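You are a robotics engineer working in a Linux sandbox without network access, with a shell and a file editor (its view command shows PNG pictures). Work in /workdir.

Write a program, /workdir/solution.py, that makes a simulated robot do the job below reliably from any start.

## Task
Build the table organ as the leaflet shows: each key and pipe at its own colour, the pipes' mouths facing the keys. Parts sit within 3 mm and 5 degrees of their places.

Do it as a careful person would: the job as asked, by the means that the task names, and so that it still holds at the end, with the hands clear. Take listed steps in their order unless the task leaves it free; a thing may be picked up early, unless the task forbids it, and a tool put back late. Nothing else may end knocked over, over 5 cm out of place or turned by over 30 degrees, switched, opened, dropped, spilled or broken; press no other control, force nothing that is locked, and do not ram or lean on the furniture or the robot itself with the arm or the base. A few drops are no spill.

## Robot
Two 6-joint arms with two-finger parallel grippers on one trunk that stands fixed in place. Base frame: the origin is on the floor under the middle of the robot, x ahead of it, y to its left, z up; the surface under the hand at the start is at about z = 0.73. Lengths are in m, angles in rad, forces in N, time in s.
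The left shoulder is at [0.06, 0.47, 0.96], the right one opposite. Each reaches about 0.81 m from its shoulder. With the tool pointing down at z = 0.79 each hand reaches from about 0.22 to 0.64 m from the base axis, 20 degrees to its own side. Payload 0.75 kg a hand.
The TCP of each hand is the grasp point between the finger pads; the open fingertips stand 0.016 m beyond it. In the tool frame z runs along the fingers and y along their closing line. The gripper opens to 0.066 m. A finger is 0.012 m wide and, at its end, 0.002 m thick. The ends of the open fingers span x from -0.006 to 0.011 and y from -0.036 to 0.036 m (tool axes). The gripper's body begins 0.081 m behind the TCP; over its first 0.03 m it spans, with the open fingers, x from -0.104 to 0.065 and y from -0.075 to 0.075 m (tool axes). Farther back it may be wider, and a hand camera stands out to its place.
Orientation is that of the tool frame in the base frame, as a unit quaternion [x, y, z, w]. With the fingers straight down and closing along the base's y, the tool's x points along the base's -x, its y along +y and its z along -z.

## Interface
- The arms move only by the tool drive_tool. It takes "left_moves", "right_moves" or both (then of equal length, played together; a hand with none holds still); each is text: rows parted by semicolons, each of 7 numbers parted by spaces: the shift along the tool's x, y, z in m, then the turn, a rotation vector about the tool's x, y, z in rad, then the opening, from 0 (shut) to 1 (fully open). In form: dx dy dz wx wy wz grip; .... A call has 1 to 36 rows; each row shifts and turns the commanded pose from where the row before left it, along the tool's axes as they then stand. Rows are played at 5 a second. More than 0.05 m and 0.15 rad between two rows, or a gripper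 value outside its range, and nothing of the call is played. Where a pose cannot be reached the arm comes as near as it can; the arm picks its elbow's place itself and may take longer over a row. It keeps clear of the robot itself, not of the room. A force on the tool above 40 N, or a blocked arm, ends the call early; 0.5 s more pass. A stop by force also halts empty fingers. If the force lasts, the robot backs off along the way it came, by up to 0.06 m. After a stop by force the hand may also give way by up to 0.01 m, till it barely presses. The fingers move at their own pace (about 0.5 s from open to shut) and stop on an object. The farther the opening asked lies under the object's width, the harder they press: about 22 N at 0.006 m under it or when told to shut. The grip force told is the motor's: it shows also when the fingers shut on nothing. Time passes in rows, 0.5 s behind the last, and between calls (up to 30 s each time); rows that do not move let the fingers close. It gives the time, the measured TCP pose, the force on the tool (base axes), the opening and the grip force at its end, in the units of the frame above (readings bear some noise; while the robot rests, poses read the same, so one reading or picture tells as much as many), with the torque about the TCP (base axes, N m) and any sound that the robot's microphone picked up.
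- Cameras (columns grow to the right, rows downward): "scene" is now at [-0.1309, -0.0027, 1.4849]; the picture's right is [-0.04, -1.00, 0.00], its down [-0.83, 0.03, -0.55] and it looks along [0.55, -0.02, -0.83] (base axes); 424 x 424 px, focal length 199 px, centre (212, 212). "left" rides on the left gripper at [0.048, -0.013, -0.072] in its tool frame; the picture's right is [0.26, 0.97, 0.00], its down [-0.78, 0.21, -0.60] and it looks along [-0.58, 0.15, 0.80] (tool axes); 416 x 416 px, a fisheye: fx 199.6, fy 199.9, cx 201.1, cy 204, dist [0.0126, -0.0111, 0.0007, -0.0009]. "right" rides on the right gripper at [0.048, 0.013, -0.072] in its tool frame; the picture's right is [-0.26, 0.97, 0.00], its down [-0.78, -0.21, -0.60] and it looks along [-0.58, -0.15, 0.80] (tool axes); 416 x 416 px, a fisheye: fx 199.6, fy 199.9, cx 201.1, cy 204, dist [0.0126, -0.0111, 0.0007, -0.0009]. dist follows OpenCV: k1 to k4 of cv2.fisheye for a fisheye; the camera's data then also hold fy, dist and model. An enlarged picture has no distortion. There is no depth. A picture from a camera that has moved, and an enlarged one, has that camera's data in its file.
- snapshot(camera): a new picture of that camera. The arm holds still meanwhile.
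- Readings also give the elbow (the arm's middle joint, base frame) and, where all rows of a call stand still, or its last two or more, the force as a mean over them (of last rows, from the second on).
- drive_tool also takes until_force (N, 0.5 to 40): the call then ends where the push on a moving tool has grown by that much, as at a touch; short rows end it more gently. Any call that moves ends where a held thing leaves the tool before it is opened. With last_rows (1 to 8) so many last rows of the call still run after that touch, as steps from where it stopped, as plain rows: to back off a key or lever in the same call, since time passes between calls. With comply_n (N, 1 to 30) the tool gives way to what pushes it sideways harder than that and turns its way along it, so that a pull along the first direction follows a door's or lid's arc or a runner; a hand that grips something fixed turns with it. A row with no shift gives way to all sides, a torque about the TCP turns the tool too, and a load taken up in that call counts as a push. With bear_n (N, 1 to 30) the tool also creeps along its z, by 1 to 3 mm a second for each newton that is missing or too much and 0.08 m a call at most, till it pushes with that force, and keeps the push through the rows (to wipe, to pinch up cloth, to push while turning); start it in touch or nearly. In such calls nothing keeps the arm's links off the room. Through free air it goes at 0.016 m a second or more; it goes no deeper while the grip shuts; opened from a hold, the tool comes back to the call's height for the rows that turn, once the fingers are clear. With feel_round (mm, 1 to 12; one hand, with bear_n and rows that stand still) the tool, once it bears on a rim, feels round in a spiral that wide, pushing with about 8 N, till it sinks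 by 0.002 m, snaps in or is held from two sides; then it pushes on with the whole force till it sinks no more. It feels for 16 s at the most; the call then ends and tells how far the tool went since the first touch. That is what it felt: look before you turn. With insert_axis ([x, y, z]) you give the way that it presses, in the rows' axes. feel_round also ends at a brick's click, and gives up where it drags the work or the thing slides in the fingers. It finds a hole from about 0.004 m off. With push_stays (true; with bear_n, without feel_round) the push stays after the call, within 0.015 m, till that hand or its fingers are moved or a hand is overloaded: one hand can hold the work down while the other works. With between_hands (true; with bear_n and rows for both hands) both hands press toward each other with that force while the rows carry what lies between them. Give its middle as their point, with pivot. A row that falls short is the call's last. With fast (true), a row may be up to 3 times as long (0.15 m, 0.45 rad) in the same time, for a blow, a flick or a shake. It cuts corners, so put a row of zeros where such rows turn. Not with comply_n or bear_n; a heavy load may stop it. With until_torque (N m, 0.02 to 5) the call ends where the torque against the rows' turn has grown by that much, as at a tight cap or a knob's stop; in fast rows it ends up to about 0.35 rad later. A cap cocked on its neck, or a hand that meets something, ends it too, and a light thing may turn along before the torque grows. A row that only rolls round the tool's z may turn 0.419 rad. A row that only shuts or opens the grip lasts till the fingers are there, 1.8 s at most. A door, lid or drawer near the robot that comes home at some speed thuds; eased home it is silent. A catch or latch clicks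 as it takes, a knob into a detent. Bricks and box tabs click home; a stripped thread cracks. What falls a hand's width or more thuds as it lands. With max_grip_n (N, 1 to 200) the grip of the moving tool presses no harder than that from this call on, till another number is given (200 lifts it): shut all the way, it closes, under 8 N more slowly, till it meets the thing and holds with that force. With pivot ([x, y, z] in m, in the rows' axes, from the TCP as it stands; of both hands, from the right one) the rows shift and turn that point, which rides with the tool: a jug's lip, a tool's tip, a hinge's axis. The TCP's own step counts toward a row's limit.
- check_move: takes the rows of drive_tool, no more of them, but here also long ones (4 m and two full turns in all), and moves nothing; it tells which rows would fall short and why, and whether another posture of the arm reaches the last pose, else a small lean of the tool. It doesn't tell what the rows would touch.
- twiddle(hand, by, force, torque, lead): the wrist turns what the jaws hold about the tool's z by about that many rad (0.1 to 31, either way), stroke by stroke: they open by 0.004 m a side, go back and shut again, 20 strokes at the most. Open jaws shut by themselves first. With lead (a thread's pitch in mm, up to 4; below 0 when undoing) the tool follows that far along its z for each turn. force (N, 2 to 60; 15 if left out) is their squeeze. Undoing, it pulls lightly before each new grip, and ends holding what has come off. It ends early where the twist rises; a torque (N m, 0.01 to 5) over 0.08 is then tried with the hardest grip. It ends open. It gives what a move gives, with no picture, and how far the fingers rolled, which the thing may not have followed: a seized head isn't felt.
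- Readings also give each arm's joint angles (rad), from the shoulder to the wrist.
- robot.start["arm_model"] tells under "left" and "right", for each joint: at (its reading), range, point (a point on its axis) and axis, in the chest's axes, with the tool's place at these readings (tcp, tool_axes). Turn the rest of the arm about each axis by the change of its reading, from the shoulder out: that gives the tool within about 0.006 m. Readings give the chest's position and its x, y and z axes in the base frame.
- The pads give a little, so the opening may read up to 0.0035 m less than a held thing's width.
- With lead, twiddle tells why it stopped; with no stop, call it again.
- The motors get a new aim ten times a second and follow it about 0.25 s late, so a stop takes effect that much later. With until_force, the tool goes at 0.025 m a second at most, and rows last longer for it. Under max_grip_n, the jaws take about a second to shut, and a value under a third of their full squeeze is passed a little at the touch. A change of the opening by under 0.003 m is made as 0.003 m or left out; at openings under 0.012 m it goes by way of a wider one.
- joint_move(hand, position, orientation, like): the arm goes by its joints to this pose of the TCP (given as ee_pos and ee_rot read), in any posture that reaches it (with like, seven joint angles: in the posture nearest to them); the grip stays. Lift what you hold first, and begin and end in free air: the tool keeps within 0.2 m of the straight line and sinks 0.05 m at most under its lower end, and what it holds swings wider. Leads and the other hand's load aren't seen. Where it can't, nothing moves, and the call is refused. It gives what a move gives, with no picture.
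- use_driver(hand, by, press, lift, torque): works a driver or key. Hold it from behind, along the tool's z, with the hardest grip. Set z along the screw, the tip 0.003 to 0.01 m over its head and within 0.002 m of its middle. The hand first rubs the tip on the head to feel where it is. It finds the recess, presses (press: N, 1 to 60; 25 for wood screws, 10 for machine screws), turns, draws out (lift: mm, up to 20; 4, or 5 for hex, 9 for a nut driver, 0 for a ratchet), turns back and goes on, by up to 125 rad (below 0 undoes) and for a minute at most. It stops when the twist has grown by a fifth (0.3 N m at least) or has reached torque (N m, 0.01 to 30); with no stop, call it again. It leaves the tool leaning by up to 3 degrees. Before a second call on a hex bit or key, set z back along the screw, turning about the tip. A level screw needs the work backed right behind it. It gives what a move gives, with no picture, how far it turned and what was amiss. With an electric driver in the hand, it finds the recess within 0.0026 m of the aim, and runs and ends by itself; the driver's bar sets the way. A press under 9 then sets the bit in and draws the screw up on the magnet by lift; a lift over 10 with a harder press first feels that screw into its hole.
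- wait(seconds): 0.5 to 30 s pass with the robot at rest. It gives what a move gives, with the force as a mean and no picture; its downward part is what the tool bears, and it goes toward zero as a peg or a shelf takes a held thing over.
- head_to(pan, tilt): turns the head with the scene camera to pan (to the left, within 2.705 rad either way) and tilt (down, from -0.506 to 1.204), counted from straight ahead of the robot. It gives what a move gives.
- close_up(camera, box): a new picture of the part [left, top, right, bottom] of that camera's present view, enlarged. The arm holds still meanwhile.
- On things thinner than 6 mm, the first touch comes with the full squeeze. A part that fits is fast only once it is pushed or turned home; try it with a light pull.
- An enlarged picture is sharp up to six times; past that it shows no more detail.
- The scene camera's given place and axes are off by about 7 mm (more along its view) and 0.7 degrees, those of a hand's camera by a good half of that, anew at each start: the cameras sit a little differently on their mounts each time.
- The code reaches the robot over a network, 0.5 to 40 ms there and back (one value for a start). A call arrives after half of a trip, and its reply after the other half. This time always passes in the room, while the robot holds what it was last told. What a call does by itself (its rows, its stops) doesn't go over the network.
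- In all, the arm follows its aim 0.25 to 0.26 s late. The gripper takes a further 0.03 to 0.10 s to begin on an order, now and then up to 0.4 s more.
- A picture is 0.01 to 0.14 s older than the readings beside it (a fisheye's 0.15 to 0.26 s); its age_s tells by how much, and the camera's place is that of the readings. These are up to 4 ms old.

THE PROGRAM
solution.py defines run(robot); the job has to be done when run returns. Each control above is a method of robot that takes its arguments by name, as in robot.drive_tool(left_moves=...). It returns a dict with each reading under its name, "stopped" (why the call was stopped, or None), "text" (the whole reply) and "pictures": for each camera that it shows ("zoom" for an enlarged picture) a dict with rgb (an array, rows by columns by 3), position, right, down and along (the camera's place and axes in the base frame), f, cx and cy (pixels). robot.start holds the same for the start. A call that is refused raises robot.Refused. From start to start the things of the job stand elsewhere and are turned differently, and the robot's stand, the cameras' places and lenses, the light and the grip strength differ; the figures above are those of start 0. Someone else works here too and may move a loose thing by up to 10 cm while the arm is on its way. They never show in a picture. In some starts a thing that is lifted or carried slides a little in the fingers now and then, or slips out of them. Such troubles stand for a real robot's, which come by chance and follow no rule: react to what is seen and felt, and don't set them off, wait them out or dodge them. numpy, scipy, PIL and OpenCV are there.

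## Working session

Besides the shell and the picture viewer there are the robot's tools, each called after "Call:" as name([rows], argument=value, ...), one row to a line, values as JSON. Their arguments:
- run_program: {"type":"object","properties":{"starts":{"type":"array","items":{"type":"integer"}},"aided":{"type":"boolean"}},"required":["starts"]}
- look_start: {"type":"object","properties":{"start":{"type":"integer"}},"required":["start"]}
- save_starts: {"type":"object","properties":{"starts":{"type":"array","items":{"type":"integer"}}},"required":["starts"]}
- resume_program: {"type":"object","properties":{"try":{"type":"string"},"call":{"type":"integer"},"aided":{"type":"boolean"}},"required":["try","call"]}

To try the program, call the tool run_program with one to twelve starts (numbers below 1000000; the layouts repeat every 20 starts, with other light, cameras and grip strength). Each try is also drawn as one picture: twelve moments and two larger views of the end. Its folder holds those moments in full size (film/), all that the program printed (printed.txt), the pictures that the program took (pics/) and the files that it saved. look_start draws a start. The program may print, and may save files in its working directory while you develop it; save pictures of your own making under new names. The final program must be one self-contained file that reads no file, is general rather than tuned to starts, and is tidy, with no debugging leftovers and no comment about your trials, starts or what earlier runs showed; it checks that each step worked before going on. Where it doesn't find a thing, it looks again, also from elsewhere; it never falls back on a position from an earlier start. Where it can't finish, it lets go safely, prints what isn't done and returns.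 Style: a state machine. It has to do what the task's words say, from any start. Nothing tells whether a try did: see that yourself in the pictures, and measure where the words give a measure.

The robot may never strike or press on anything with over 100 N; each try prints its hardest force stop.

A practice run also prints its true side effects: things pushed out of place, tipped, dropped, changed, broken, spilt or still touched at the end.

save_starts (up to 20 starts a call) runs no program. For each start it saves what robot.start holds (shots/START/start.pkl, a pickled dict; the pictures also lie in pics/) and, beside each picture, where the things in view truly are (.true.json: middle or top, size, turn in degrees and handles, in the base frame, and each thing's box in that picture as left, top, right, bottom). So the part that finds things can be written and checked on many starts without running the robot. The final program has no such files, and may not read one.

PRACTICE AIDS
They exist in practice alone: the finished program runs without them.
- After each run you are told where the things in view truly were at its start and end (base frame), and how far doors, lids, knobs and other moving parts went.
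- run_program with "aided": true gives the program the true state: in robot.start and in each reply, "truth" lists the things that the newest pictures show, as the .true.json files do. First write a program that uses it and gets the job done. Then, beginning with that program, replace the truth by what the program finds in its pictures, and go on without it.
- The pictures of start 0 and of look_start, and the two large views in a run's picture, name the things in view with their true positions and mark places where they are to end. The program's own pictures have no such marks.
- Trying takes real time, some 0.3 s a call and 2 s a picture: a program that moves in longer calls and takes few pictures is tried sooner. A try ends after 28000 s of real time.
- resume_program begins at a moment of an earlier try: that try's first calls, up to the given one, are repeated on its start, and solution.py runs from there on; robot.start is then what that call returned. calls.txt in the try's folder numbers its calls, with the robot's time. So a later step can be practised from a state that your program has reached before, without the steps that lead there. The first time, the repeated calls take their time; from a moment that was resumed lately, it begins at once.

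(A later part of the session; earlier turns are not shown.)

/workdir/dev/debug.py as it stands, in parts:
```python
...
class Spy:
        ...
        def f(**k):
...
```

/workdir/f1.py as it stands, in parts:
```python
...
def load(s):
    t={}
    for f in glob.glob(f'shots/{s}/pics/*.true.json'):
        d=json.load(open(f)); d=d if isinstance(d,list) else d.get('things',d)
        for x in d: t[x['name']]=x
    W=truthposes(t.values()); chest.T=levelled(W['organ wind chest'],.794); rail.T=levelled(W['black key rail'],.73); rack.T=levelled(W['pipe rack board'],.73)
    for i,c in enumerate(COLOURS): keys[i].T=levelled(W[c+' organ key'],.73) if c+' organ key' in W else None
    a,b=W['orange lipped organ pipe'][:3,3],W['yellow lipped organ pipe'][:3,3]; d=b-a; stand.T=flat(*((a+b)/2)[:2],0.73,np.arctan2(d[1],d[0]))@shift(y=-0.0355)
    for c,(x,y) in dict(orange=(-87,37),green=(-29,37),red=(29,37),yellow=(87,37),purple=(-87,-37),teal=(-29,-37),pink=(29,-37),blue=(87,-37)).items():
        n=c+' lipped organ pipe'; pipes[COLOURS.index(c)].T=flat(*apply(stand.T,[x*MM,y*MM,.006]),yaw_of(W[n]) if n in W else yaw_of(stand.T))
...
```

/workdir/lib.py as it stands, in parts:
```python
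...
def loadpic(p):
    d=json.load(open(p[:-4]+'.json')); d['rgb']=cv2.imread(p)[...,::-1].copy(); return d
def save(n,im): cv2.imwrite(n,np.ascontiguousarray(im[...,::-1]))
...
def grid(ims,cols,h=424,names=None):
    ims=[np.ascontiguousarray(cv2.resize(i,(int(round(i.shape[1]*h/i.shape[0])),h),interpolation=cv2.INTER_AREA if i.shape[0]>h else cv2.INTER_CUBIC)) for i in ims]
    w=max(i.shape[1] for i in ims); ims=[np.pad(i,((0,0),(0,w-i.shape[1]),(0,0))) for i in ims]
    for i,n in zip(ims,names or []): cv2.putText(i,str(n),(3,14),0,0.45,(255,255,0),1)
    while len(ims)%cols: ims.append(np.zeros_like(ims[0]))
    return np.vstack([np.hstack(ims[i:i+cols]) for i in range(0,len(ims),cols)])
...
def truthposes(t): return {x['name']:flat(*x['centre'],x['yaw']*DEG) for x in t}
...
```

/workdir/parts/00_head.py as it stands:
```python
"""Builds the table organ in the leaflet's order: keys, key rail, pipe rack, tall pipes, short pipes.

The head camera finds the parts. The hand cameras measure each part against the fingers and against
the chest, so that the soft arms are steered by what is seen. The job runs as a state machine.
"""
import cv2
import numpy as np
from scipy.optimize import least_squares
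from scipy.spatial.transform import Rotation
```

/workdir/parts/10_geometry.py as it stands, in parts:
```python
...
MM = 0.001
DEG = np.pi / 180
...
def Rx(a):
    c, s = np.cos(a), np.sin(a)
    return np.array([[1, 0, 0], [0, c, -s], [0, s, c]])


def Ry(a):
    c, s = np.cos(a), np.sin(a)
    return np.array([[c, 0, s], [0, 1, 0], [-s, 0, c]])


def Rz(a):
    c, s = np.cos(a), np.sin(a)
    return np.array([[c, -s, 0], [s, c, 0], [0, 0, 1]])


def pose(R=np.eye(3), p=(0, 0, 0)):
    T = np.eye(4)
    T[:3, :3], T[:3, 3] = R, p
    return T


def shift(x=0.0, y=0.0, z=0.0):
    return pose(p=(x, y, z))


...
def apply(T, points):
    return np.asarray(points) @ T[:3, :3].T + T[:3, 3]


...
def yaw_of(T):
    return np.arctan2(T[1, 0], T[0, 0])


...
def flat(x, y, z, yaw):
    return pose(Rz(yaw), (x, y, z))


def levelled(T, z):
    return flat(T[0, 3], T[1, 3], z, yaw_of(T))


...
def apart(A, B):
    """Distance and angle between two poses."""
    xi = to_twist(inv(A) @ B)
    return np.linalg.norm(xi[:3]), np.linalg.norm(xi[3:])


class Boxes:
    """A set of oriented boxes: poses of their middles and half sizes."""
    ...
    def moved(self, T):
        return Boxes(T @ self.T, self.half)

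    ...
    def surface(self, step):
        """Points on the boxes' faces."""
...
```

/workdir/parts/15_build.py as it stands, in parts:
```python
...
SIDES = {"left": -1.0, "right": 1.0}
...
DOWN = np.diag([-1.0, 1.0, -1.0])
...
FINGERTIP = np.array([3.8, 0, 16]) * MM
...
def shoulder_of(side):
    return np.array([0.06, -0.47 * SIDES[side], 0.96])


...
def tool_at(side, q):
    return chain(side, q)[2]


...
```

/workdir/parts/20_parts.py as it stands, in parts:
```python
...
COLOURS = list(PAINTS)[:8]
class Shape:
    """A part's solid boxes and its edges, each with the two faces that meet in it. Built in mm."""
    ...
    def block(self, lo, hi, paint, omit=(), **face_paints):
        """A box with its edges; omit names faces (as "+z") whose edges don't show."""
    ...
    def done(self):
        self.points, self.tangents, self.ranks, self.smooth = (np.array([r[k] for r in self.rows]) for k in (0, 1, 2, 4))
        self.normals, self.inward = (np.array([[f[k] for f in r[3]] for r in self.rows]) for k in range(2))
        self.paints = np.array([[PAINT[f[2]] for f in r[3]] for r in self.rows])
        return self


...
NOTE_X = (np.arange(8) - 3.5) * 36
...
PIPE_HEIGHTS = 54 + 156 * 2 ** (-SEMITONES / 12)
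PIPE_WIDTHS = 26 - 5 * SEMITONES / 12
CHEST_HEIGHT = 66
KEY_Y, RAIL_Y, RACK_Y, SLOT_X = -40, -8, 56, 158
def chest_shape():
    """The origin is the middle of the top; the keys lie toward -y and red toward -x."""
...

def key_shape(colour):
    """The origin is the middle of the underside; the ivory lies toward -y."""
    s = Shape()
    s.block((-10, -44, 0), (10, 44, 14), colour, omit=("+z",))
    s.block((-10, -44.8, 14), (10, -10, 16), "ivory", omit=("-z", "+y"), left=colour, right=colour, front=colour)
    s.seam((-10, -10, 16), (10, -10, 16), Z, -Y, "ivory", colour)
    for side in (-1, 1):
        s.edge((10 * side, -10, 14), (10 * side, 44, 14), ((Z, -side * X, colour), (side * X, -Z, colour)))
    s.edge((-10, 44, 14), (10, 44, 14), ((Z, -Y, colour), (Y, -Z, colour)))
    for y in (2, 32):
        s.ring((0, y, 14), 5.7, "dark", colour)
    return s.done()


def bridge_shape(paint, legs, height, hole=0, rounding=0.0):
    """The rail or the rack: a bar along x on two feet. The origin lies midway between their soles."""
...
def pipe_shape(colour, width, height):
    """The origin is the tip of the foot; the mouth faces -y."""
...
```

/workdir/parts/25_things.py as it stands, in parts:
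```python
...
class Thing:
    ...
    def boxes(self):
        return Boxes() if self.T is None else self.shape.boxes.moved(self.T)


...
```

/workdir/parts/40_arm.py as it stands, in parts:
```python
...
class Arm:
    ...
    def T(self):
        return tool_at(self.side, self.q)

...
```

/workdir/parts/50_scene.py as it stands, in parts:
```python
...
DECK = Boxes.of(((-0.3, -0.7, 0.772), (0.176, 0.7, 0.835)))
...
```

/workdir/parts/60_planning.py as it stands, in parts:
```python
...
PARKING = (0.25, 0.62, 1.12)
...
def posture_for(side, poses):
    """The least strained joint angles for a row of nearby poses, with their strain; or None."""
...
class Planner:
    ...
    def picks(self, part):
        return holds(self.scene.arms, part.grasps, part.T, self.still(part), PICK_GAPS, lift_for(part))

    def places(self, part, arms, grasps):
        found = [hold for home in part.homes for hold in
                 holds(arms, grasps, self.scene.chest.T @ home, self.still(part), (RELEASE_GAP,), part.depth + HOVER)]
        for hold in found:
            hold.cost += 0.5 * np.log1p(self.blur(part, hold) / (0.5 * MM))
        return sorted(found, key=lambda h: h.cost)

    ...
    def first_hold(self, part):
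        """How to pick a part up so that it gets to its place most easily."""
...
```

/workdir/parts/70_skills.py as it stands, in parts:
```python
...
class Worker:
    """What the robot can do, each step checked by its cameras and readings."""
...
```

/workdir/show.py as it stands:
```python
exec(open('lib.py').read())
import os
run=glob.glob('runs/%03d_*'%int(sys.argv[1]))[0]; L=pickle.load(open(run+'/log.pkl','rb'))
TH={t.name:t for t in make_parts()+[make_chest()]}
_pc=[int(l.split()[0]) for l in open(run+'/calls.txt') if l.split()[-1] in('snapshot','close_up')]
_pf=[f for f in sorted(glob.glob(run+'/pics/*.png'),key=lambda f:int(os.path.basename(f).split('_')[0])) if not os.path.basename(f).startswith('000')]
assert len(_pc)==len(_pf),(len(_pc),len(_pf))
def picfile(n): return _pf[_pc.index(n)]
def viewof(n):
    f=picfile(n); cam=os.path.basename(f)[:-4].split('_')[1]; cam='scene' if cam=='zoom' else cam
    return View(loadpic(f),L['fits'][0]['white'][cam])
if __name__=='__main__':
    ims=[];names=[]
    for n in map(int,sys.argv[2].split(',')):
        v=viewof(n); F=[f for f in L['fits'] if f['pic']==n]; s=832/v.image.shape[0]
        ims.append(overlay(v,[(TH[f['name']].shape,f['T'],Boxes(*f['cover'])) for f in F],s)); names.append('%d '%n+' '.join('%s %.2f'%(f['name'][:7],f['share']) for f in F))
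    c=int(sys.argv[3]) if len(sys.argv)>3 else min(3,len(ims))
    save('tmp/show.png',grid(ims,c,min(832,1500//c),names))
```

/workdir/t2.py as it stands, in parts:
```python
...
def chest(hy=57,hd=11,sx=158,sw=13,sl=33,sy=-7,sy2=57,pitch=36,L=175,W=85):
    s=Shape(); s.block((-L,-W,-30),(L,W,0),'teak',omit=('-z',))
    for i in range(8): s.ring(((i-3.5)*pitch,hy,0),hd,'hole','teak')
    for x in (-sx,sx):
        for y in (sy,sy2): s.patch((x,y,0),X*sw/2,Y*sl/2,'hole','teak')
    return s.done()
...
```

Call:
run_program(starts=[5], aided=true)

```text
start 5: the program ran to its end; ended at 108 s after 106 calls; force stops 0; side effects: none; picture: runs/014_start5/film.png
truly, at the start (base frame, m): organ wind chest middle [0.493, -0.05, 0.769], turned -90.0 degrees; black key rail middle [0.265, -0.043, 0.748], turned -96.0 degrees; pipe rack board middle [0.352, -0.054, 0.75], turned -98.0 degrees; red organ key middle [0.494, -0.343, 0.738], turned -112.0 degrees; orange organ key middle [0.376, -0.391, 0.738], turned -99.0 degrees; yellow organ key middle [0.425, -0.525, 0.738], turned -41.0 degrees; green organ key middle [0.359, -0.256, 0.738], turned 88.0 degrees; teal organ key middle [0.282, -0.376, 0.738], turned -8.0 degrees; blue organ key middle [0.49, -0.453, 0.738], turned 179.0 degrees; purple organ key middle [0.369, -0.327, 0.738], turned -97.0 degrees; pink organ key middle [0.469, -0.266, 0.738], turned 78.0 degrees; red lipped organ pipe middle [0.455, 0.23, 0.841], turned -88.0 degrees; orange lipped organ pipe middle [0.467, 0.346, 0.833], turned -110.0 degrees; yellow lipped organ pipe middle [0.449, 0.172, 0.825], turned -91.0 degrees; green lipped organ pipe middle [0.461, 0.287, 0.821], turned -76.0 degrees; teal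 lipped organ pipe middle [0.389, 0.295, 0.815], turned -102.0 degrees
truly, at the end (base frame, m): organ wind chest middle [0.493, -0.05, 0.769], turned -90.0 degrees; black key rail middle [0.263, -0.042, 0.748], turned -96.0 degrees; pipe rack board middle [0.352, -0.054, 0.75], turned -98.0 degrees; red organ key middle [0.453, 0.075, 0.804], turned -90.0 degrees; orange organ key middle [0.376, -0.391, 0.738], turned -99.0 degrees; green organ key middle [0.359, -0.256, 0.738], turned 88.0 degrees; teal organ key middle [0.282, -0.376, 0.738], turned -8.0 degrees; blue organ key middle [0.49, -0.453, 0.738], turned 179.0 degrees; purple organ key middle [0.369, -0.327, 0.738], turned -97.0 degrees; pink organ key middle [0.469, -0.266, 0.738], turned 78.0 degrees; red lipped organ pipe middle [0.455, 0.23, 0.841], turned -88.0 degrees; orange lipped organ pipe middle [0.467, 0.346, 0.833], turned -110.0 degrees; yellow lipped organ pipe middle [0.449, 0.172, 0.825], turned -91.0 degrees; green lipped organ pipe middle [0.461, 0.287, 0.821], turned -76.0 degrees; teal lipped organ pipe middle [0.389, 0.295, 0.815], turned -102.0 degrees; blue lipped organ pipe middle [0.378, 0.179, 0.809], turned -84.0 degrees
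calibrated [48] [array([-8., -6., -2., 11., -6., -4.]), array([ -6.,   3.,  -5.,   8., -19.,  13.])] [array([-3.3, -2.1, -3.5,  2.1, -0.6,  5.4]), array([ 0.1, -1. , -3.2, -4.2,  2.1,  1.7])] [  2.8   5.9   5.9 -12.3   3.7  -0.1] [498.83 -49.85] -90.0
[51 53s] red key: right tip[  0. -32.   8.] z[ 0.   0.7 -0.7] x[-0.  -0.7 -0.7] q[ 0.6  0.6  2.1 -1.7  0.6  2.6] gap16 cost0.81
  closed [66] w19.2 off [ 0.6  0.   0.1  0.   0.  -0. ]
  next [69] right tip[ -0. -33.   8.] z[ 0.   0.7 -0.7] x[-0.  -0.7 -0.7] q[ 1.2  1.1  0.7 -0.8  1.1  1.5] gap6 cost1.21
   76 [-2.  -3.  33.5] [-2.1 -3.  33.3] rot [-0.3 -0.3  0.1] 0.59 0.87 1.00 0.00 true [-2. -4. 36.]
   80 [ 0.5  2.5 20.5] [ 0.8  2.5 20.9] rot [ 0.7  0.4 -0.7] 0.60 0.84 1.00 0.00 true [ 1.  1. 23.]
   85 [ 0.7  0.1 12.7] [ 0.7  0.1 12.6] rot [-0.3  0.1  0.1] 0.61 0.83 1.00 0.00 true [ 1. -1. 15.]
   89 [ 0.2  1.1 -0.2] [ 0.3  1.1 -0.1] rot [ 0.3 -0.  -0.1] 0.53 0.87 1.00 0.00 true [1. 0. 2.]
[91 93s] key rail: right tip[ 0.  0. 27.] z[ 0.3  0.  -1. ] x[1.  0.  0.3] q[ 1.2  0.9  1.2 -0.1  1.3 -0.3] gap16 cost0.02
  closed [103] w31.2 off [ 0.6  0.1 -1.   0.2  0.2 -0.1]
  STOPPED 104 drive_tool stopped in row 7 (right hand): the held thing left the tool; the commanded pose is now the measured one
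Traceback (most recent call last):
  File "solution.py", line 1593, in run
    try: _old_run(Spy(robot))
         ~~~~~~~~^^^^^^^^^^^^
  File "solution.py", line 1526, in run
    arm=w.pick(p)
  File "solution.py", line 1448, in pick
    self.check_hold(arm)
    ~~~~~~~~~~~~~~~^^^^^
  File "solution.py", line 1437, in check_hold
    raise Trouble(f"the {part.name} isn't in the hand as it should be")
<run_path>.Trouble: the key rail isn't in the hand as it should be
real 95s cpu 13s
```

```bash
cd /workdir && tail -14 runs/014_start5/calls.txt | tr '\n' ';'; python - <<'P'
exec(open('lib.py').read())
L=pickle.load(open('runs/014_start5/log.pkl','rb'))
np.set_printoptions(precision=3)
for m in L['moves'][-5:]: print(m[5],m[0],m[1],((m[3]-m[1])*1e3).round(0),np.sign(m[3]-m[2]),m[6], tool_at(m[0],m[3])[:3,3])
print([f['pic'] for f in L['fits'][-12:]])
P
python show.py 14 84,88,99,102,106 3
```

```text
93 98.3 s drive_tool;94 99.3 s wait;95 99.3 s snapshot;96 100.2 s joint_move;97 101.2 s wait;98 101.2 s snapshot;99 102.0 s joint_move;100 102.8 s joint_move;101 103.8 s wait;102 103.8 s snapshot;103 104.9 s drive_tool;104 107.2 s drive_tool;105 108.2 s wait;106 108.2 s snapshot;100 right [ 1.161  0.853  1.205 -0.103  1.343 -0.278] [ 2.  9. -1.  6.  7. -5.] [-1.  1.  1. -1. -1.  0.] [0.9, 1.4, 3.0] [ 0.267 -0.04   0.775]
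101 right [ 1.161  0.853  1.205 -0.103  1.343 -0.278] [ 2. 11. -1.  5.  7. -5.] [ 0.  1.  0. -1.  0.  0.] [0.7, -0.1, 1.5] [ 0.267 -0.04   0.774]
103 right [ 1.161  0.853  1.205 -0.103  1.343 -0.278] [ 2. 11. -1.  5.  7. -4.] [0. 0. 0. 0. 0. 1.] [-1.1, -0.1, 6.8] [ 0.267 -0.04   0.774]
104 right [ 1.161  0.853  1.205 -0.103  1.343 -0.278] [  2. -52. -17.  13.  87. -11.] [ 0. -1. -1.  1.  1. -1.] [-1.2, -3.6, -0.2] [ 0.266 -0.039  0.812]
105 right [ 1.163  0.802  1.188 -0.09   1.43  -0.289] [0. 0. 0. 0. 0. 0.] [0. 0. 0. 0. 0. 0.] [-0.8, -4.1, -0.4] [ 0.266 -0.039  0.812]
[80, 84, 84, 85, 85, 88, 88, 89, 89, 95, 98, 102]Traceback (most recent call last):
  File "/workdir/show.py", line 15, in <module>
    v=viewof(n); F=[f for f in L['fits'] if f['pic']==n]; s=832/v.image.shape[0]
  File "/workdir/show.py", line 10, in viewof
    f=picfile(n); cam=os.path.basename(f)[:-4].split('_')[1]; cam='scene' if cam=='zoom' else cam
  File "/workdir/show.py", line 8, in picfile
    def picfile(n): return _pf[_pc.index(n)]
                               ~~~~~~~~~^^^
ValueError: 99 is not in list
```

View /workdir/tmp/show.png

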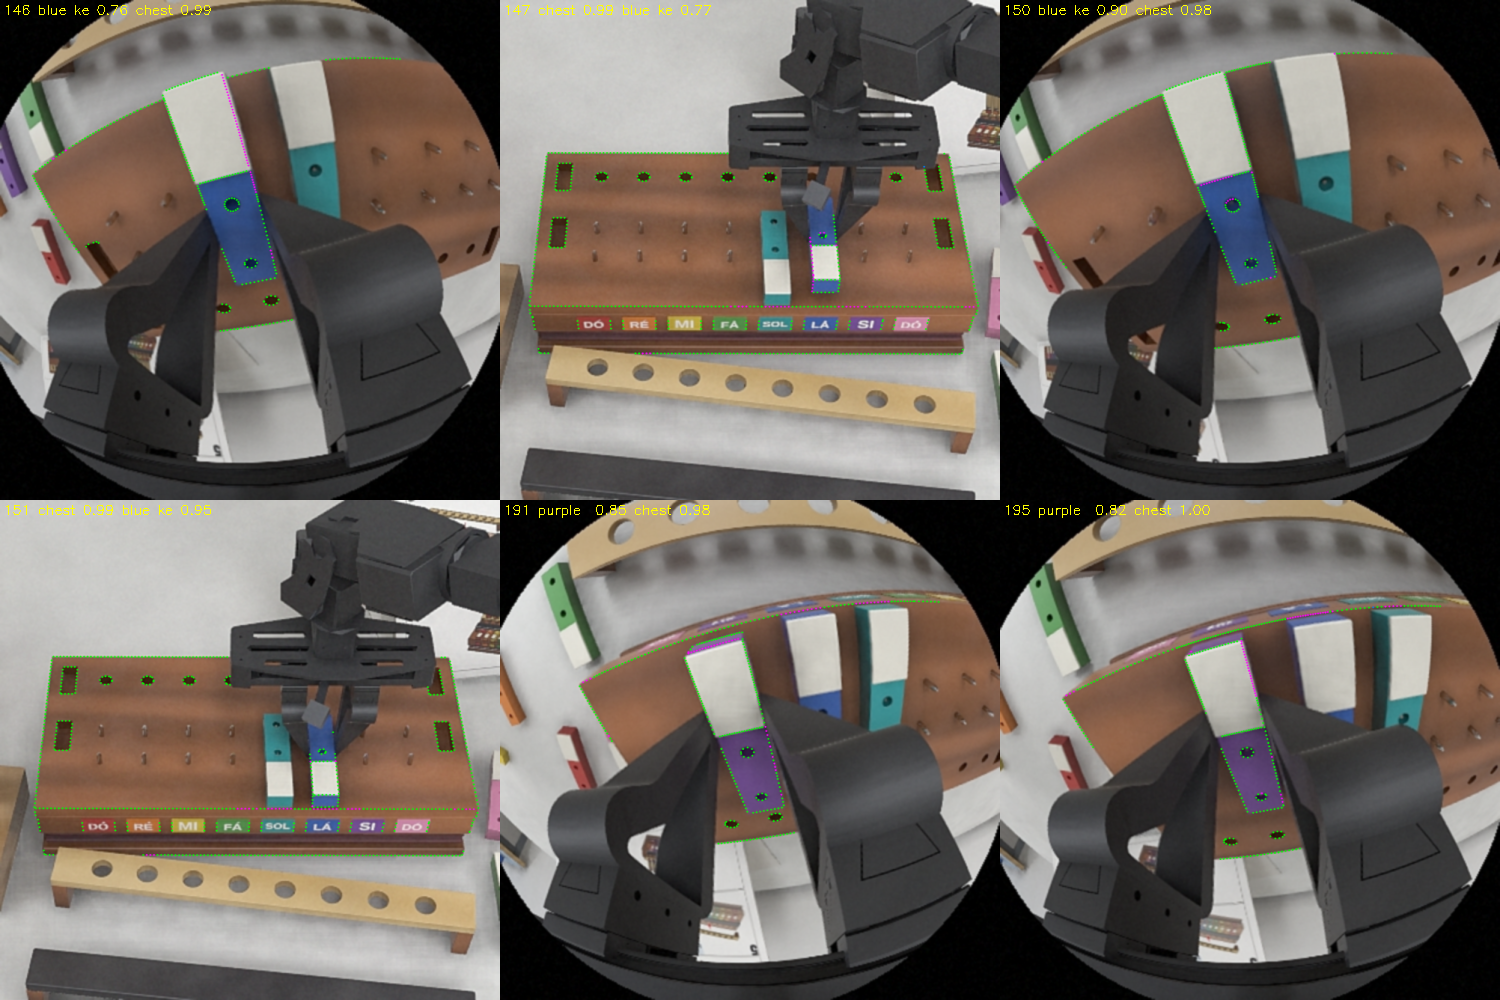

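```bash
cd /workdir && python show.py 14 84,88,95,98,102,106 3
```

```text
(no output)
```

View /workdir/tmp/show.png

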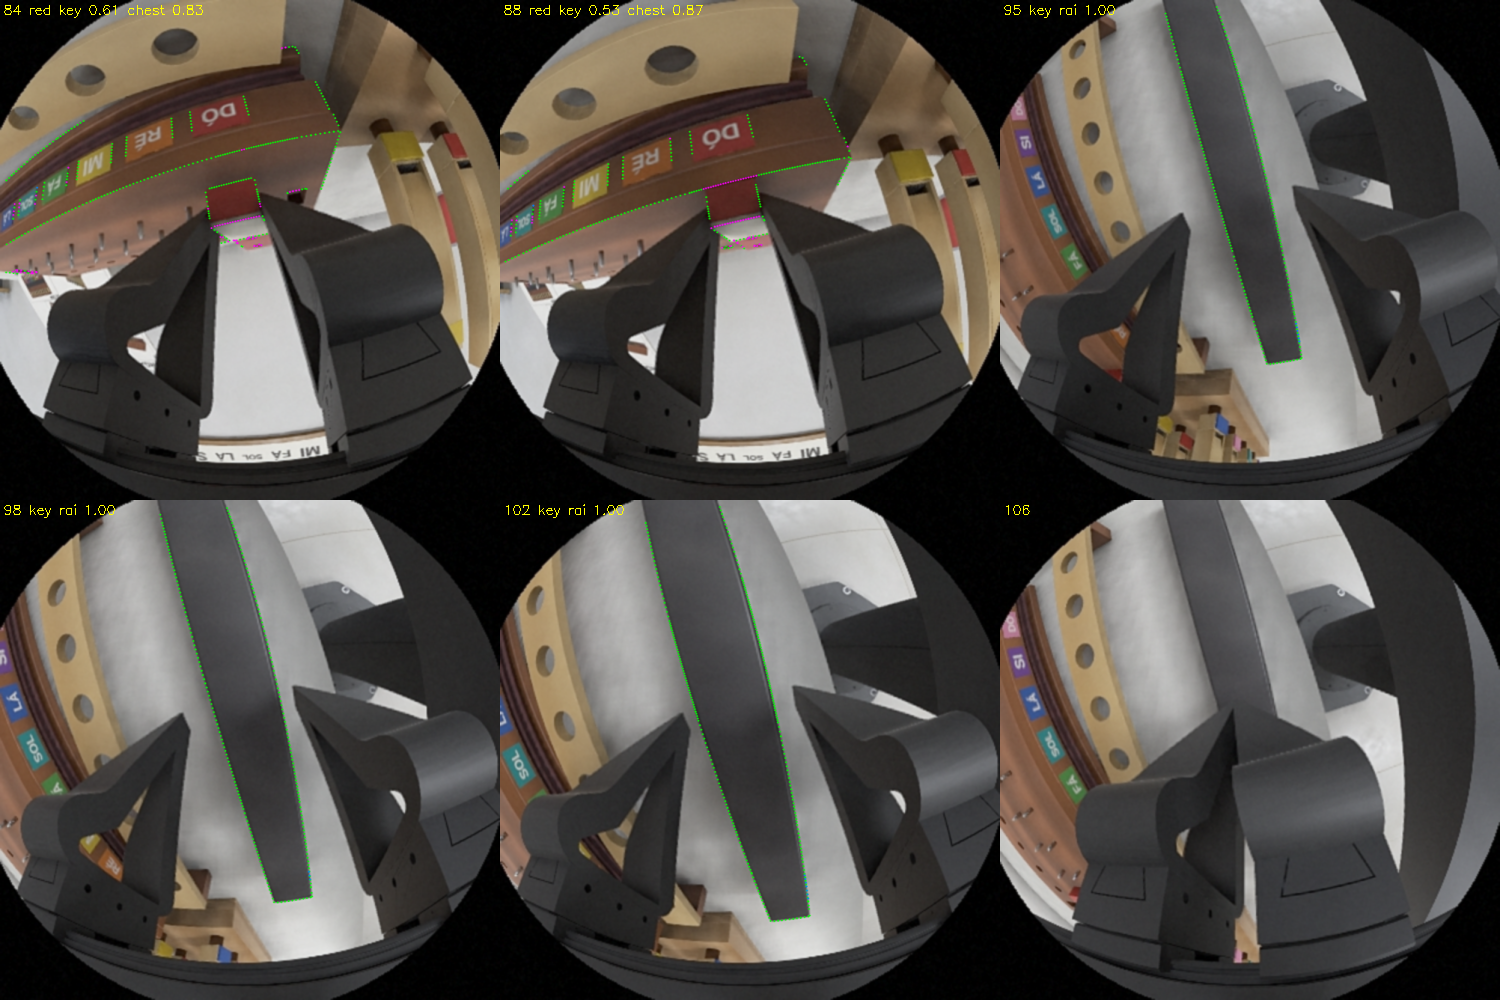

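```bash
cd /workdir && cat > f2.py <<'P'
exec(open('lib.py').read())
class FR:
    def __init__(s,n): s.start=pickle.load(open(f'shots/{n}/start.pkl','rb'))
def world(s):
    w=Worker(FR(s)); sc=w.scene; t={}
    for f in glob.glob(f'shots/{s}/pics/*.true.json'):
        d=json.load(open(f)); d=d if isinstance(d,list) else d.get('things',d)
        for x in d: t[x['name']]=x
    W=truthposes(t.values()); P=sc.parts; sc.chest.T=levelled(W['organ wind chest'],.796); P[8].T=levelled(W['black key rail'],.73); P[9].T=levelled(W['pipe rack board'],.73)
    for i,c in enumerate(COLOURS): P[i].T=levelled(W[c+' organ key'],.73) if c+' organ key' in W else None
    a,b=W['orange lipped organ pipe'][:3,3],W['yellow lipped organ pipe'][:3,3]; d=b-a; sc.stand.T=flat(*((a+b)/2)[:2],0.73,np.arctan2(d[1],d[0]))@shift(y=-0.0355)
    for c,(x,y) in dict(orange=(-87,37),green=(-29,37),red=(29,37),yellow=(87,37),purple=(-87,-37),teal=(-29,-37),pink=(29,-37),blue=(87,-37)).items():
        n=c+' lipped organ pipe'; P[10+COLOURS.index(c)].T=flat(*apply(sc.stand.T,[x*MM,y*MM,.006]),yaw_of(W[n]) if n in W else yaw_of(sc.stand.T))
    sc.clutter=Boxes()
    for a in sc.arms: a.read=posture_for(a.side,[pose(DOWN,np.array(PARKING)*(1,-SIDES[a.side],1))])[1][0]
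    return w
if __name__=='__main__':
  for s in map(int,sys.argv[1:]):
    w=world(s); sc=w.scene; row=[]; t0=time.time(); worst=0
    for p in sc.parts:
        if p.T is None: row.append('?'); continue
        A=w.planner.picks(p); B=w.planner.places(p,sc.arms,p.grasps); c=('p' if not A else '')+('X' if not B else '')
        if not c:
            h=w.planner.first_hold(p); c='.' if any(b.arm is h.arm and b.grasp is h.grasp for b in B) else 'h'; worst=max(worst,B[0].cost,A[0].cost)
        row.append(c); p.T=sc.chest.T@p.homes[0]
    print('%2d'%s,sc.chest.T[:2,3].round(2),'%4d'%(yaw_of(sc.chest.T)/DEG),''.join(row[:8]),''.join(row[8:10]),''.join(row[10:]),'stand',sc.stand.T[:2,3].round(2),int(yaw_of(sc.stand.T)/DEG),'worst %.1f %.0fs'%(worst,time.time()-t0),flush=True)
P
export OMP_NUM_THREADS=1; (python f2.py 0 1 2 3 4 5 6 7 8 9 > tmp/a.txt 2>&1 &  python f2.py 10 11 12 13 14 15 16 17 18 19 > tmp/b.txt 2>&1; wait); cat tmp/a.txt tmp/b.txt
```

```text
 0 [ 0.5  -0.03]   87 ......hh .. h.h..... stand [0.41 0.3 ] -88 worst 0.6 19s
 1 [ 0.45 -0.05]  -89 .h...... .. ..h.hhhh stand [0.47 0.32] -61 worst 0.8 18s
 2 [0.48 0.02]  -92 hh...... .. ..h...hh stand [0.51 0.36] -72 worst 1.2 19s
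 3 [0.49 0.01]  -91 hh...... .. ..h.h.hh stand [0.43 0.36] -82 worst 1.3 16s
 4 [ 0.49 -0.01]  -87 .h...... .. .hh..hhh stand [0.55 0.34] -96 worst 1.3 17s
 5 [ 0.49 -0.05]  -90 ........ .. ...hh.hh stand [0.42 0.26] -95 worst 0.9 14s
 6 [0.48 0.02]  -92 hh...... .. ...hhhhh stand [0.36 0.34] -116 worst 1.1 20s
 7 [ 0.51 -0.03]  -90 h....... .. .hh.hhhh stand [0.53 0.3 ] -100 worst 1.3 14s
 8 [ 0.44 -0.06]  -93 ........ .. ..h.h.hh stand [0.4 0.3] -88 worst 0.8 20s
 9 [ 0.62 -0.06]    8 ....XXXX .. ..hhXXXX stand [0.5  0.22] -81 worst 1.5 9s
10 [ 0.54 -0.15]  -93 ........ .. .h.hh.hh stand [0.55 0.2 ] -119 worst 1.1 14s
11 [0.55 0.06]  -92 hhhh.... .. .hh.hhhh stand [0.45 0.39] -113 worst 1.6 18s
12 [ 0.53 -0.04]  -89 hhh..... .. ..hhhhhh stand [0.56 0.33] -73 worst 1.9 15s
13 [ 0.46 -0.06]  -90 ........ .. ..h.hhhh stand [0.54 0.29] -63 worst 0.8 17s
14 [0.55 0.  ]  156 Xh...... .. hhhh.... stand [0.36 0.32] -77 worst 1.9 15s
15 [0.47 0.02]  -90 hh...... .. ......hh stand [0.56 0.36] -75 worst 1.1 18s
16 [0.48 0.01]  -83 h....... .. ....hhhh stand [0.45 0.37] -81 worst 1.1 17s
17 [ 0.44 -0.1 ]  -88 ........ .. ..hhh.hh stand [0.32 0.27] -72 worst 1.0 22s
18 [ 0.53 -0.02] -177 XXX..... .. hhhh.... stand [0.5  0.23] -65 worst 1.0 11s
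19 [0.48 0.02]  -88 hh...... .. ....h.hh stand [0.47 0.35] -82 worst 1.5 21s
```

```bash
cd /workdir && cat > f3.py <<'P'
exec(open('f2.py').read().split("if __name__")[0])
def plan_view(sc,extra=()):
    im=np.full((520,760,3),255,np.uint8); px=lambda p:np.round(np.c_[380-p[:,1]*600,560-p[:,0]*600]).astype(np.int32)
    for b,col in [(t.boxes(),(0,0,0)) for t in [sc.chest,sc.stand]+sc.parts]+[(DECK,(128,128,128)),(sc.clutter,(200,0,200))]+list(extra):
        for T,h in zip(b.T,b.half): cv2.polylines(im,[px(apply(T,np.array([(1,1,0),(1,-1,0),(-1,-1,0),(-1,1,0)])*h))],True,col,1)
    for s in SIDES: cv2.circle(im,tuple(px(shoulder_of(s)[None])[0].tolist()),int(.585*600),(0,160,0))
    cv2.circle(im,tuple(px(apply(sc.chest.T,[(-.126,-.04,0)]))[0].tolist()),5,(255,0,0),-1)
    return im
if __name__=='__main__':
    ims=[]
    for s in (9,14,18):
        w=world(s); ims+=[plan_view(w.scene)]
    ims2=[np.pad(cv2.resize(loadpic(f'shots/{s}/pics/000_scene.png')['rgb'][110:330,50:372],(760,520),interpolation=cv2.INTER_CUBIC),0) for s in(9,14,18)]
    save('tmp/show.png',grid(ims+ims2,3,340))
P
python f3.py
```

```text
(no output)
```

View /workdir/tmp/show.png

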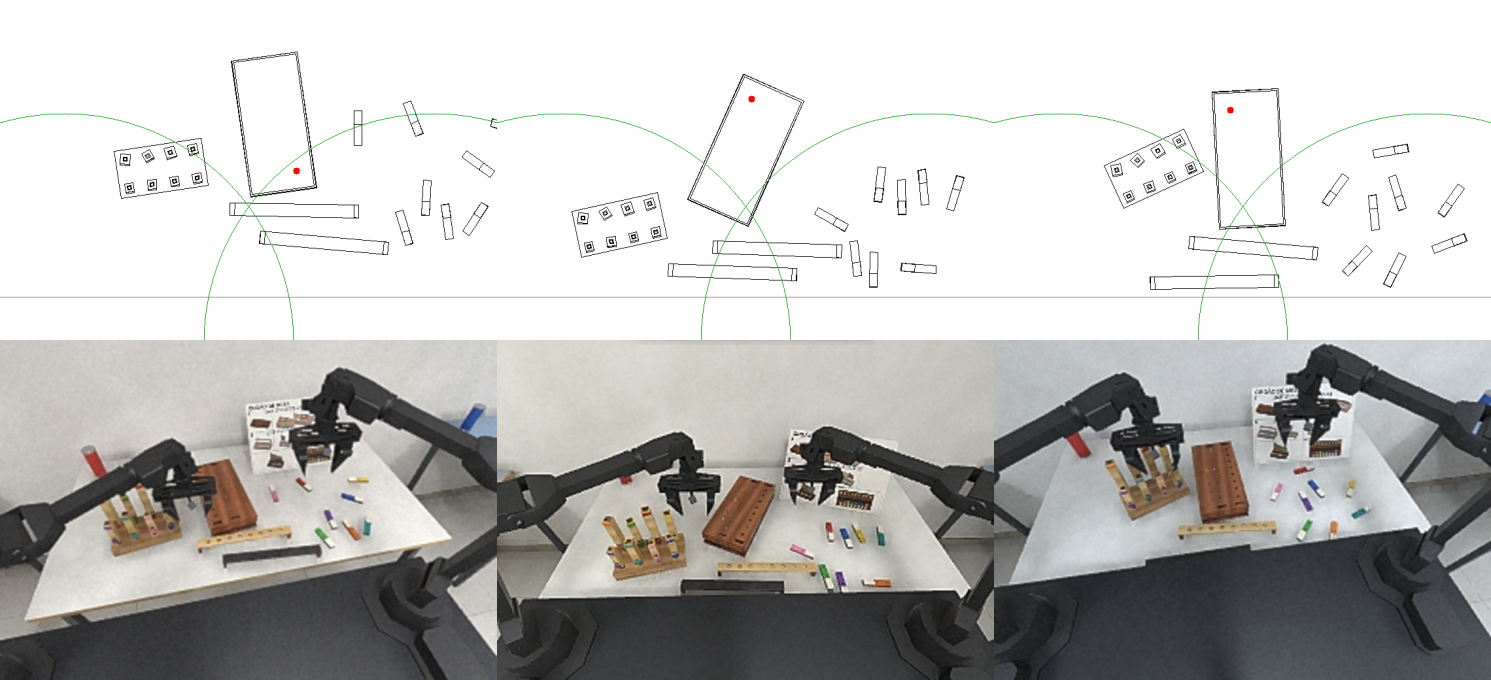

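```bash
cd /workdir && cat > parts/25_things.py <<'P'
class Grasp:
    """A tool pose in a part's frame, the part's width between the fingers, and how awkward the hold is.

    A grasp that leans turns the part as it is lifted; square is the grasp that it then becomes.
    """

    def __init__(self, T, width, cost=0.0):
        self.T, self.width, self.cost, self.square = T, width, cost, self


def grasps_on(spots, axis, width, approach, tilts, leans=()):
    """Grasps that close along an axis, or lean off it, with the fingertips as deep as the spots (mm, with a cost)."""
    found = []
    for (spot, cost), tilt, closing in product(spots, tilts, (axis, -axis)):
        for lean in (0, *leans):
            turn = Rotation.from_rotvec(np.cross(axis, approach) * lean * DEG) * Rotation.from_rotvec(axis * tilt * DEG)
            y, z = turn.apply([closing, approach])
            R = np.column_stack([np.cross(y, z), y, z])
            corner = 5.2 * abs(np.sin(tilt * DEG)) + 0.3 * width * abs(np.sin(lean * DEG))
            T = pose(R, (spot - corner * approach) * MM - R @ FINGERTIP)
            found.append(Grasp(T, width * MM, cost + (tilt / 70) ** 2 + abs(lean) / 8))
            if lean:
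                found[-1].square = found[-2].square
    return found


class Rest:
    """A way to rest, and the patch of paint (at mark, in mm) by which the thing is then found."""

    def __init__(self, R, height, paint, mark, axis=None, length=0):
        self.T, self.paint, self.mark = pose(R, Z * height * MM), paint, np.array(mark) * MM
        self.axis, self.length = axis, length * MM


class Thing:
    """Something on the table. T is its pose in the base frame, or None while that isn't known.

    rests are the ways in which it is laid out, falls those in which it may land.
    """

    def __init__(self, name, shape, rests, falls=()):
        self.name, self.shape, self.rests, self.falls = name, shape, rests, falls
        self.surface = shape.boxes.surface(0.015)
        self.T = None

    def boxes(self):
        return Boxes() if self.T is None else self.shape.boxes.moved(self.T)


class Part(Thing):
    """A thing with a home (in the chest's frame), which its feet enter straight down over depth.

    seat is its pose on the chest once it is built in. spare grasps serve when it has fallen over.
    """

    def __init__(self, kind, name, shape, rests, falls, home, depth, feet, grasps, spare):
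        super().__init__(name, shape, rests, falls)
        self.kind, self.depth, self.feet, self.grasps, self.spare = kind, depth * MM, np.array(feet) * MM, grasps, spare
        self.square = [g for g in grasps if g.square is g]
        self.homes = [flat(*np.array(home) * MM, yaw) for yaw in ((0, np.pi) if kind == "bridge" else (0,))]
        self.seat = None

    def home_near(self, D):
        return min(self.homes, key=lambda home: apart(home, D)[1])


def make_chest():
    return Thing("chest", chest_shape(), [Rest(np.eye(3), CHEST_HEIGHT, "teak", (0, 0, -8), X, 360)])


def make_stand():
    return Thing("pipe stand", stand_shape(), [Rest(np.eye(3), 0, "oak", (0, 0, 34), X, 224)])


def make_key(i):
    colour, tilts, along = COLOURS[i], (0, -12, 12, -24, 24, -34, 34, -44, 44), (-32, -14, 10, 32)
    grasps = grasps_on([((0, y, 4.5), abs(y) / 200) for y in along], X, 20, -Z, tilts, (-12, 12))
    spare = grasps_on([((0, y, 11), 0) for y in along], X, 20, Z, tilts[:7])
    for side in (-1, 1):
        spare += grasps_on([((-5 * side, y, 7), 0) for y in (-28, 10, 32)], Z, 15, -side * X, tilts[:7])
    rests = [Rest(np.eye(3), 0, colour, (0, y, 11), Y, length) for y, length in ((17, 55), (8, 80))]
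    falls = [Rest(Ry(side * 90 * DEG), 10, colour, (-6 * side, 0, 7), Y, 88) for side in (-1, 1)]
    falls.append(Rest(Ry(np.pi), 15.5, colour, (0, 0, 3), Y, 88))
    return Part("key", colour + " key", key_shape(colour), rests, falls, (NOTE_X[i], KEY_Y, 0), 12,
                [(0, 2, 0), (0, 32, 0)], grasps, spare)


def make_bridge(name, paint, legs, height, y, **finish):
    tilts, along = (0, -15, 15, -30, 30, -42, 42, -52, 52), (0, -36, 36, -72, 72)
    grasps = grasps_on([((x, 0, legs - 4), (x / 80) ** 2) for x in along], Y, 32, -Z, tilts, (-12, 12))
    spare = grasps_on([((x, 0, height - 2.5), (x / 80) ** 2) for x in along], Y, 32, Z, tilts[:5])
    for side in (-1, 1):
        spots = [((x, -4 * side, (legs + height) / 2), (x / 80) ** 2) for x in along]
        spare += grasps_on(spots, Z, height - legs, -side * Y, tilts[:5])
    rests = [Rest(np.eye(3), 0, paint, (0, 0, height - 2), X, 328)]
    falls = [Rest(Rx(side * 90 * DEG), 16, paint, (0, 6 * side, height - 4), X, 328) for side in (-1, 1)]
    falls.append(Rest(Rx(np.pi), height, paint, (0, 0, legs + 2), X, 304))
    return Part("bridge", name, bridge_shape(paint, legs, height, **finish), rests, falls, (0, y, -10), 10,
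                [-SLOT_X * X, SLOT_X * X], grasps, spare)


def make_pipe(i):
    colour, width, height = COLOURS[i], PIPE_WIDTHS[i], PIPE_HEIGHTS[i]
    tilts = (0, -20, 20, -35, 35, -50, 50, -65, 65, -80, 80)
    spots = [((0, 0, height - d), d / 200) for d in (20, 40, 62)]
    grasps = grasps_on(spots, X, width, -Z, tilts) + grasps_on(spots, Y, width, -Z, tilts)
    spare = []
    for axis, approach in ((X, Y), (X, -Y), (Y, X), (Y, -X)):
        spots = [(z * Z + (width / 2 - 6) * approach, 0) for z in (75, height / 2 + 23, height - 20)]
        spare += grasps_on(spots, axis, width, approach, tilts[:5])
    rests = [Rest(np.eye(3), 6, colour, (0, -width / 2, height - 11), None, width)]
    falls = [Rest(Rx(90 * DEG) @ Rz(k * 90 * DEG), width / 2, "pine", (0, 0, height / 2 + 23), Z, height - 46) for k in range(4)]
    return Part("pipe", colour + " pipe", pipe_shape(colour, width, height), rests, falls, (NOTE_X[i], RACK_Y, -10), 40,
                [(0, 0, 0), (0, 0, 30)], grasps, spare)


def make_parts():
    """All parts, in the leaflet's order."""
    rail = make_bridge("key rail", "black", 27, 37, RAIL_Y, rounding=0.45)
    rack = make_bridge("pipe rack", "pine", 32, 40, RACK_Y, hole=15.8)
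    return [make_key(i) for i in range(8)] + [rail, rack] + [make_pipe(i) for i in range(8)]
P
python - <<'P'
f='parts/00_head.py'; s=open(f).read()
s=s.replace('import cv2\n','from itertools import product\n\nimport cv2\n'); open(f,'w').write(s)
f='parts/20_parts.py'; s=open(f).read()
s=s.replace('''def key_shape(colour):''','''def stand_shape():
    s = Shape()
    s.block((-112, -60, 0), (112, 60, 40), "oak")
    return s.done()


def key_shape(colour):'''); open(f,'w').write(s)
P
cat t7.py | head -50
```

```text
exec(open('lib.py').read())
class FR:
    def __init__(s,st): s.start=st
def TW(t):
    o={}
    for n,T in truthposes(t).items():
        w=n.split()
        if 'chest' in n: o['chest']=levelled(T,.794)
        elif 'rail' in n: o['key rail']=levelled(T,.73)
        elif 'rack' in n: o['pipe rack']=levelled(T,.73)
        elif w[-1]=='key': o[w[0]+' key']=levelled(T,.73)
        else: o[w[0]+' pipe']=levelled(T,.736)@shift(y=.0015)
    return o
def mosaic(pics):
    f=pics[0]['f']; x0=max(p['cx'] for p in pics); y0=max(p['cy'] for p in pics); W=int(x0-min(p['cx'] for p in pics))+424; H=int(y0-min(p['cy'] for p in pics))+424
    im=np.zeros((H,W,3),np.uint8)
    for p in pics:
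        M=np.array([[1,0,x0-p['cx']],[0,1,y0-p['cy']]],float); a=cv2.warpAffine(p['rgb'],M,(W,H)); m=cv2.warpAffine(np.ones((424,424),np.float32),M,(W,H))>.99; im[m]=a[m]
    return {**pics[0],'rgb':im,'cx':x0,'cy':y0}
if __name__=='__main__':
  ims=[]
  for st in (0,1,3,8,9,10,14,18):
    log,t0,t1=pickle.load(open(f'runs/008_start{st}/log.pkl','rb')); W=TW(t0)
    sc=Scene(FR(pickle.load(open(f'shots/{st}/start.pkl','rb'))))
    for a in sc.arms: a.read=[q for q in postures(a.side,pose(DOWN,[.25,-.62*SIDES[a.side],1.12]))][0]
    t=time.time(); v=View(mosaic([l[3] for l in log[:3]]),sc.white['scene']); f=sc.find(v,sc.chest); C=W['chest']
    v.T=C@inv(f.T)@v.T; v.cov=spread(1.5,.15); sc.chest.T=C; out=['ch%.2f'%f.share]
    for p in sc.parts[:10]+sc.parts[:9:-1]:
        f=sc.find(v,p)
        if f is None: out.append('NO '+p.name); continue
        p.T=f.T; 
        if p.name in W:
            d,a=apart(f.T,W[p.name]); a=min(a,abs(a-np.pi)) if p.kind=='bridge' else a
            if d>.009 or a>5*DEG or f.share<.62: out.append('%s %.2f %.0fmm %.0fdeg'%(p.name,f.share,d*1e3,a/DEG))
    sc.place_stand(); sc.mark_clutter(v); print(st,'%.1fs'%(time.time()-t),out)
    im=rgb8(v,.8).copy()
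    for T,h in zip(sc.clutter.T[::3],sc.clutter.half[::3]):
        u=v.project(apply(inv(v.T)@T,[[-h[0],-h[1],-h[2]],[-h[0],h[1],-h[2]]])).astype(int); cv2.line(im,tuple(u[0]),tuple(u[1]),(255,0,255),2)
    if st in(10,14): ims.append(im)
  save('tmp/a.png',grid(ims,2,330))
```

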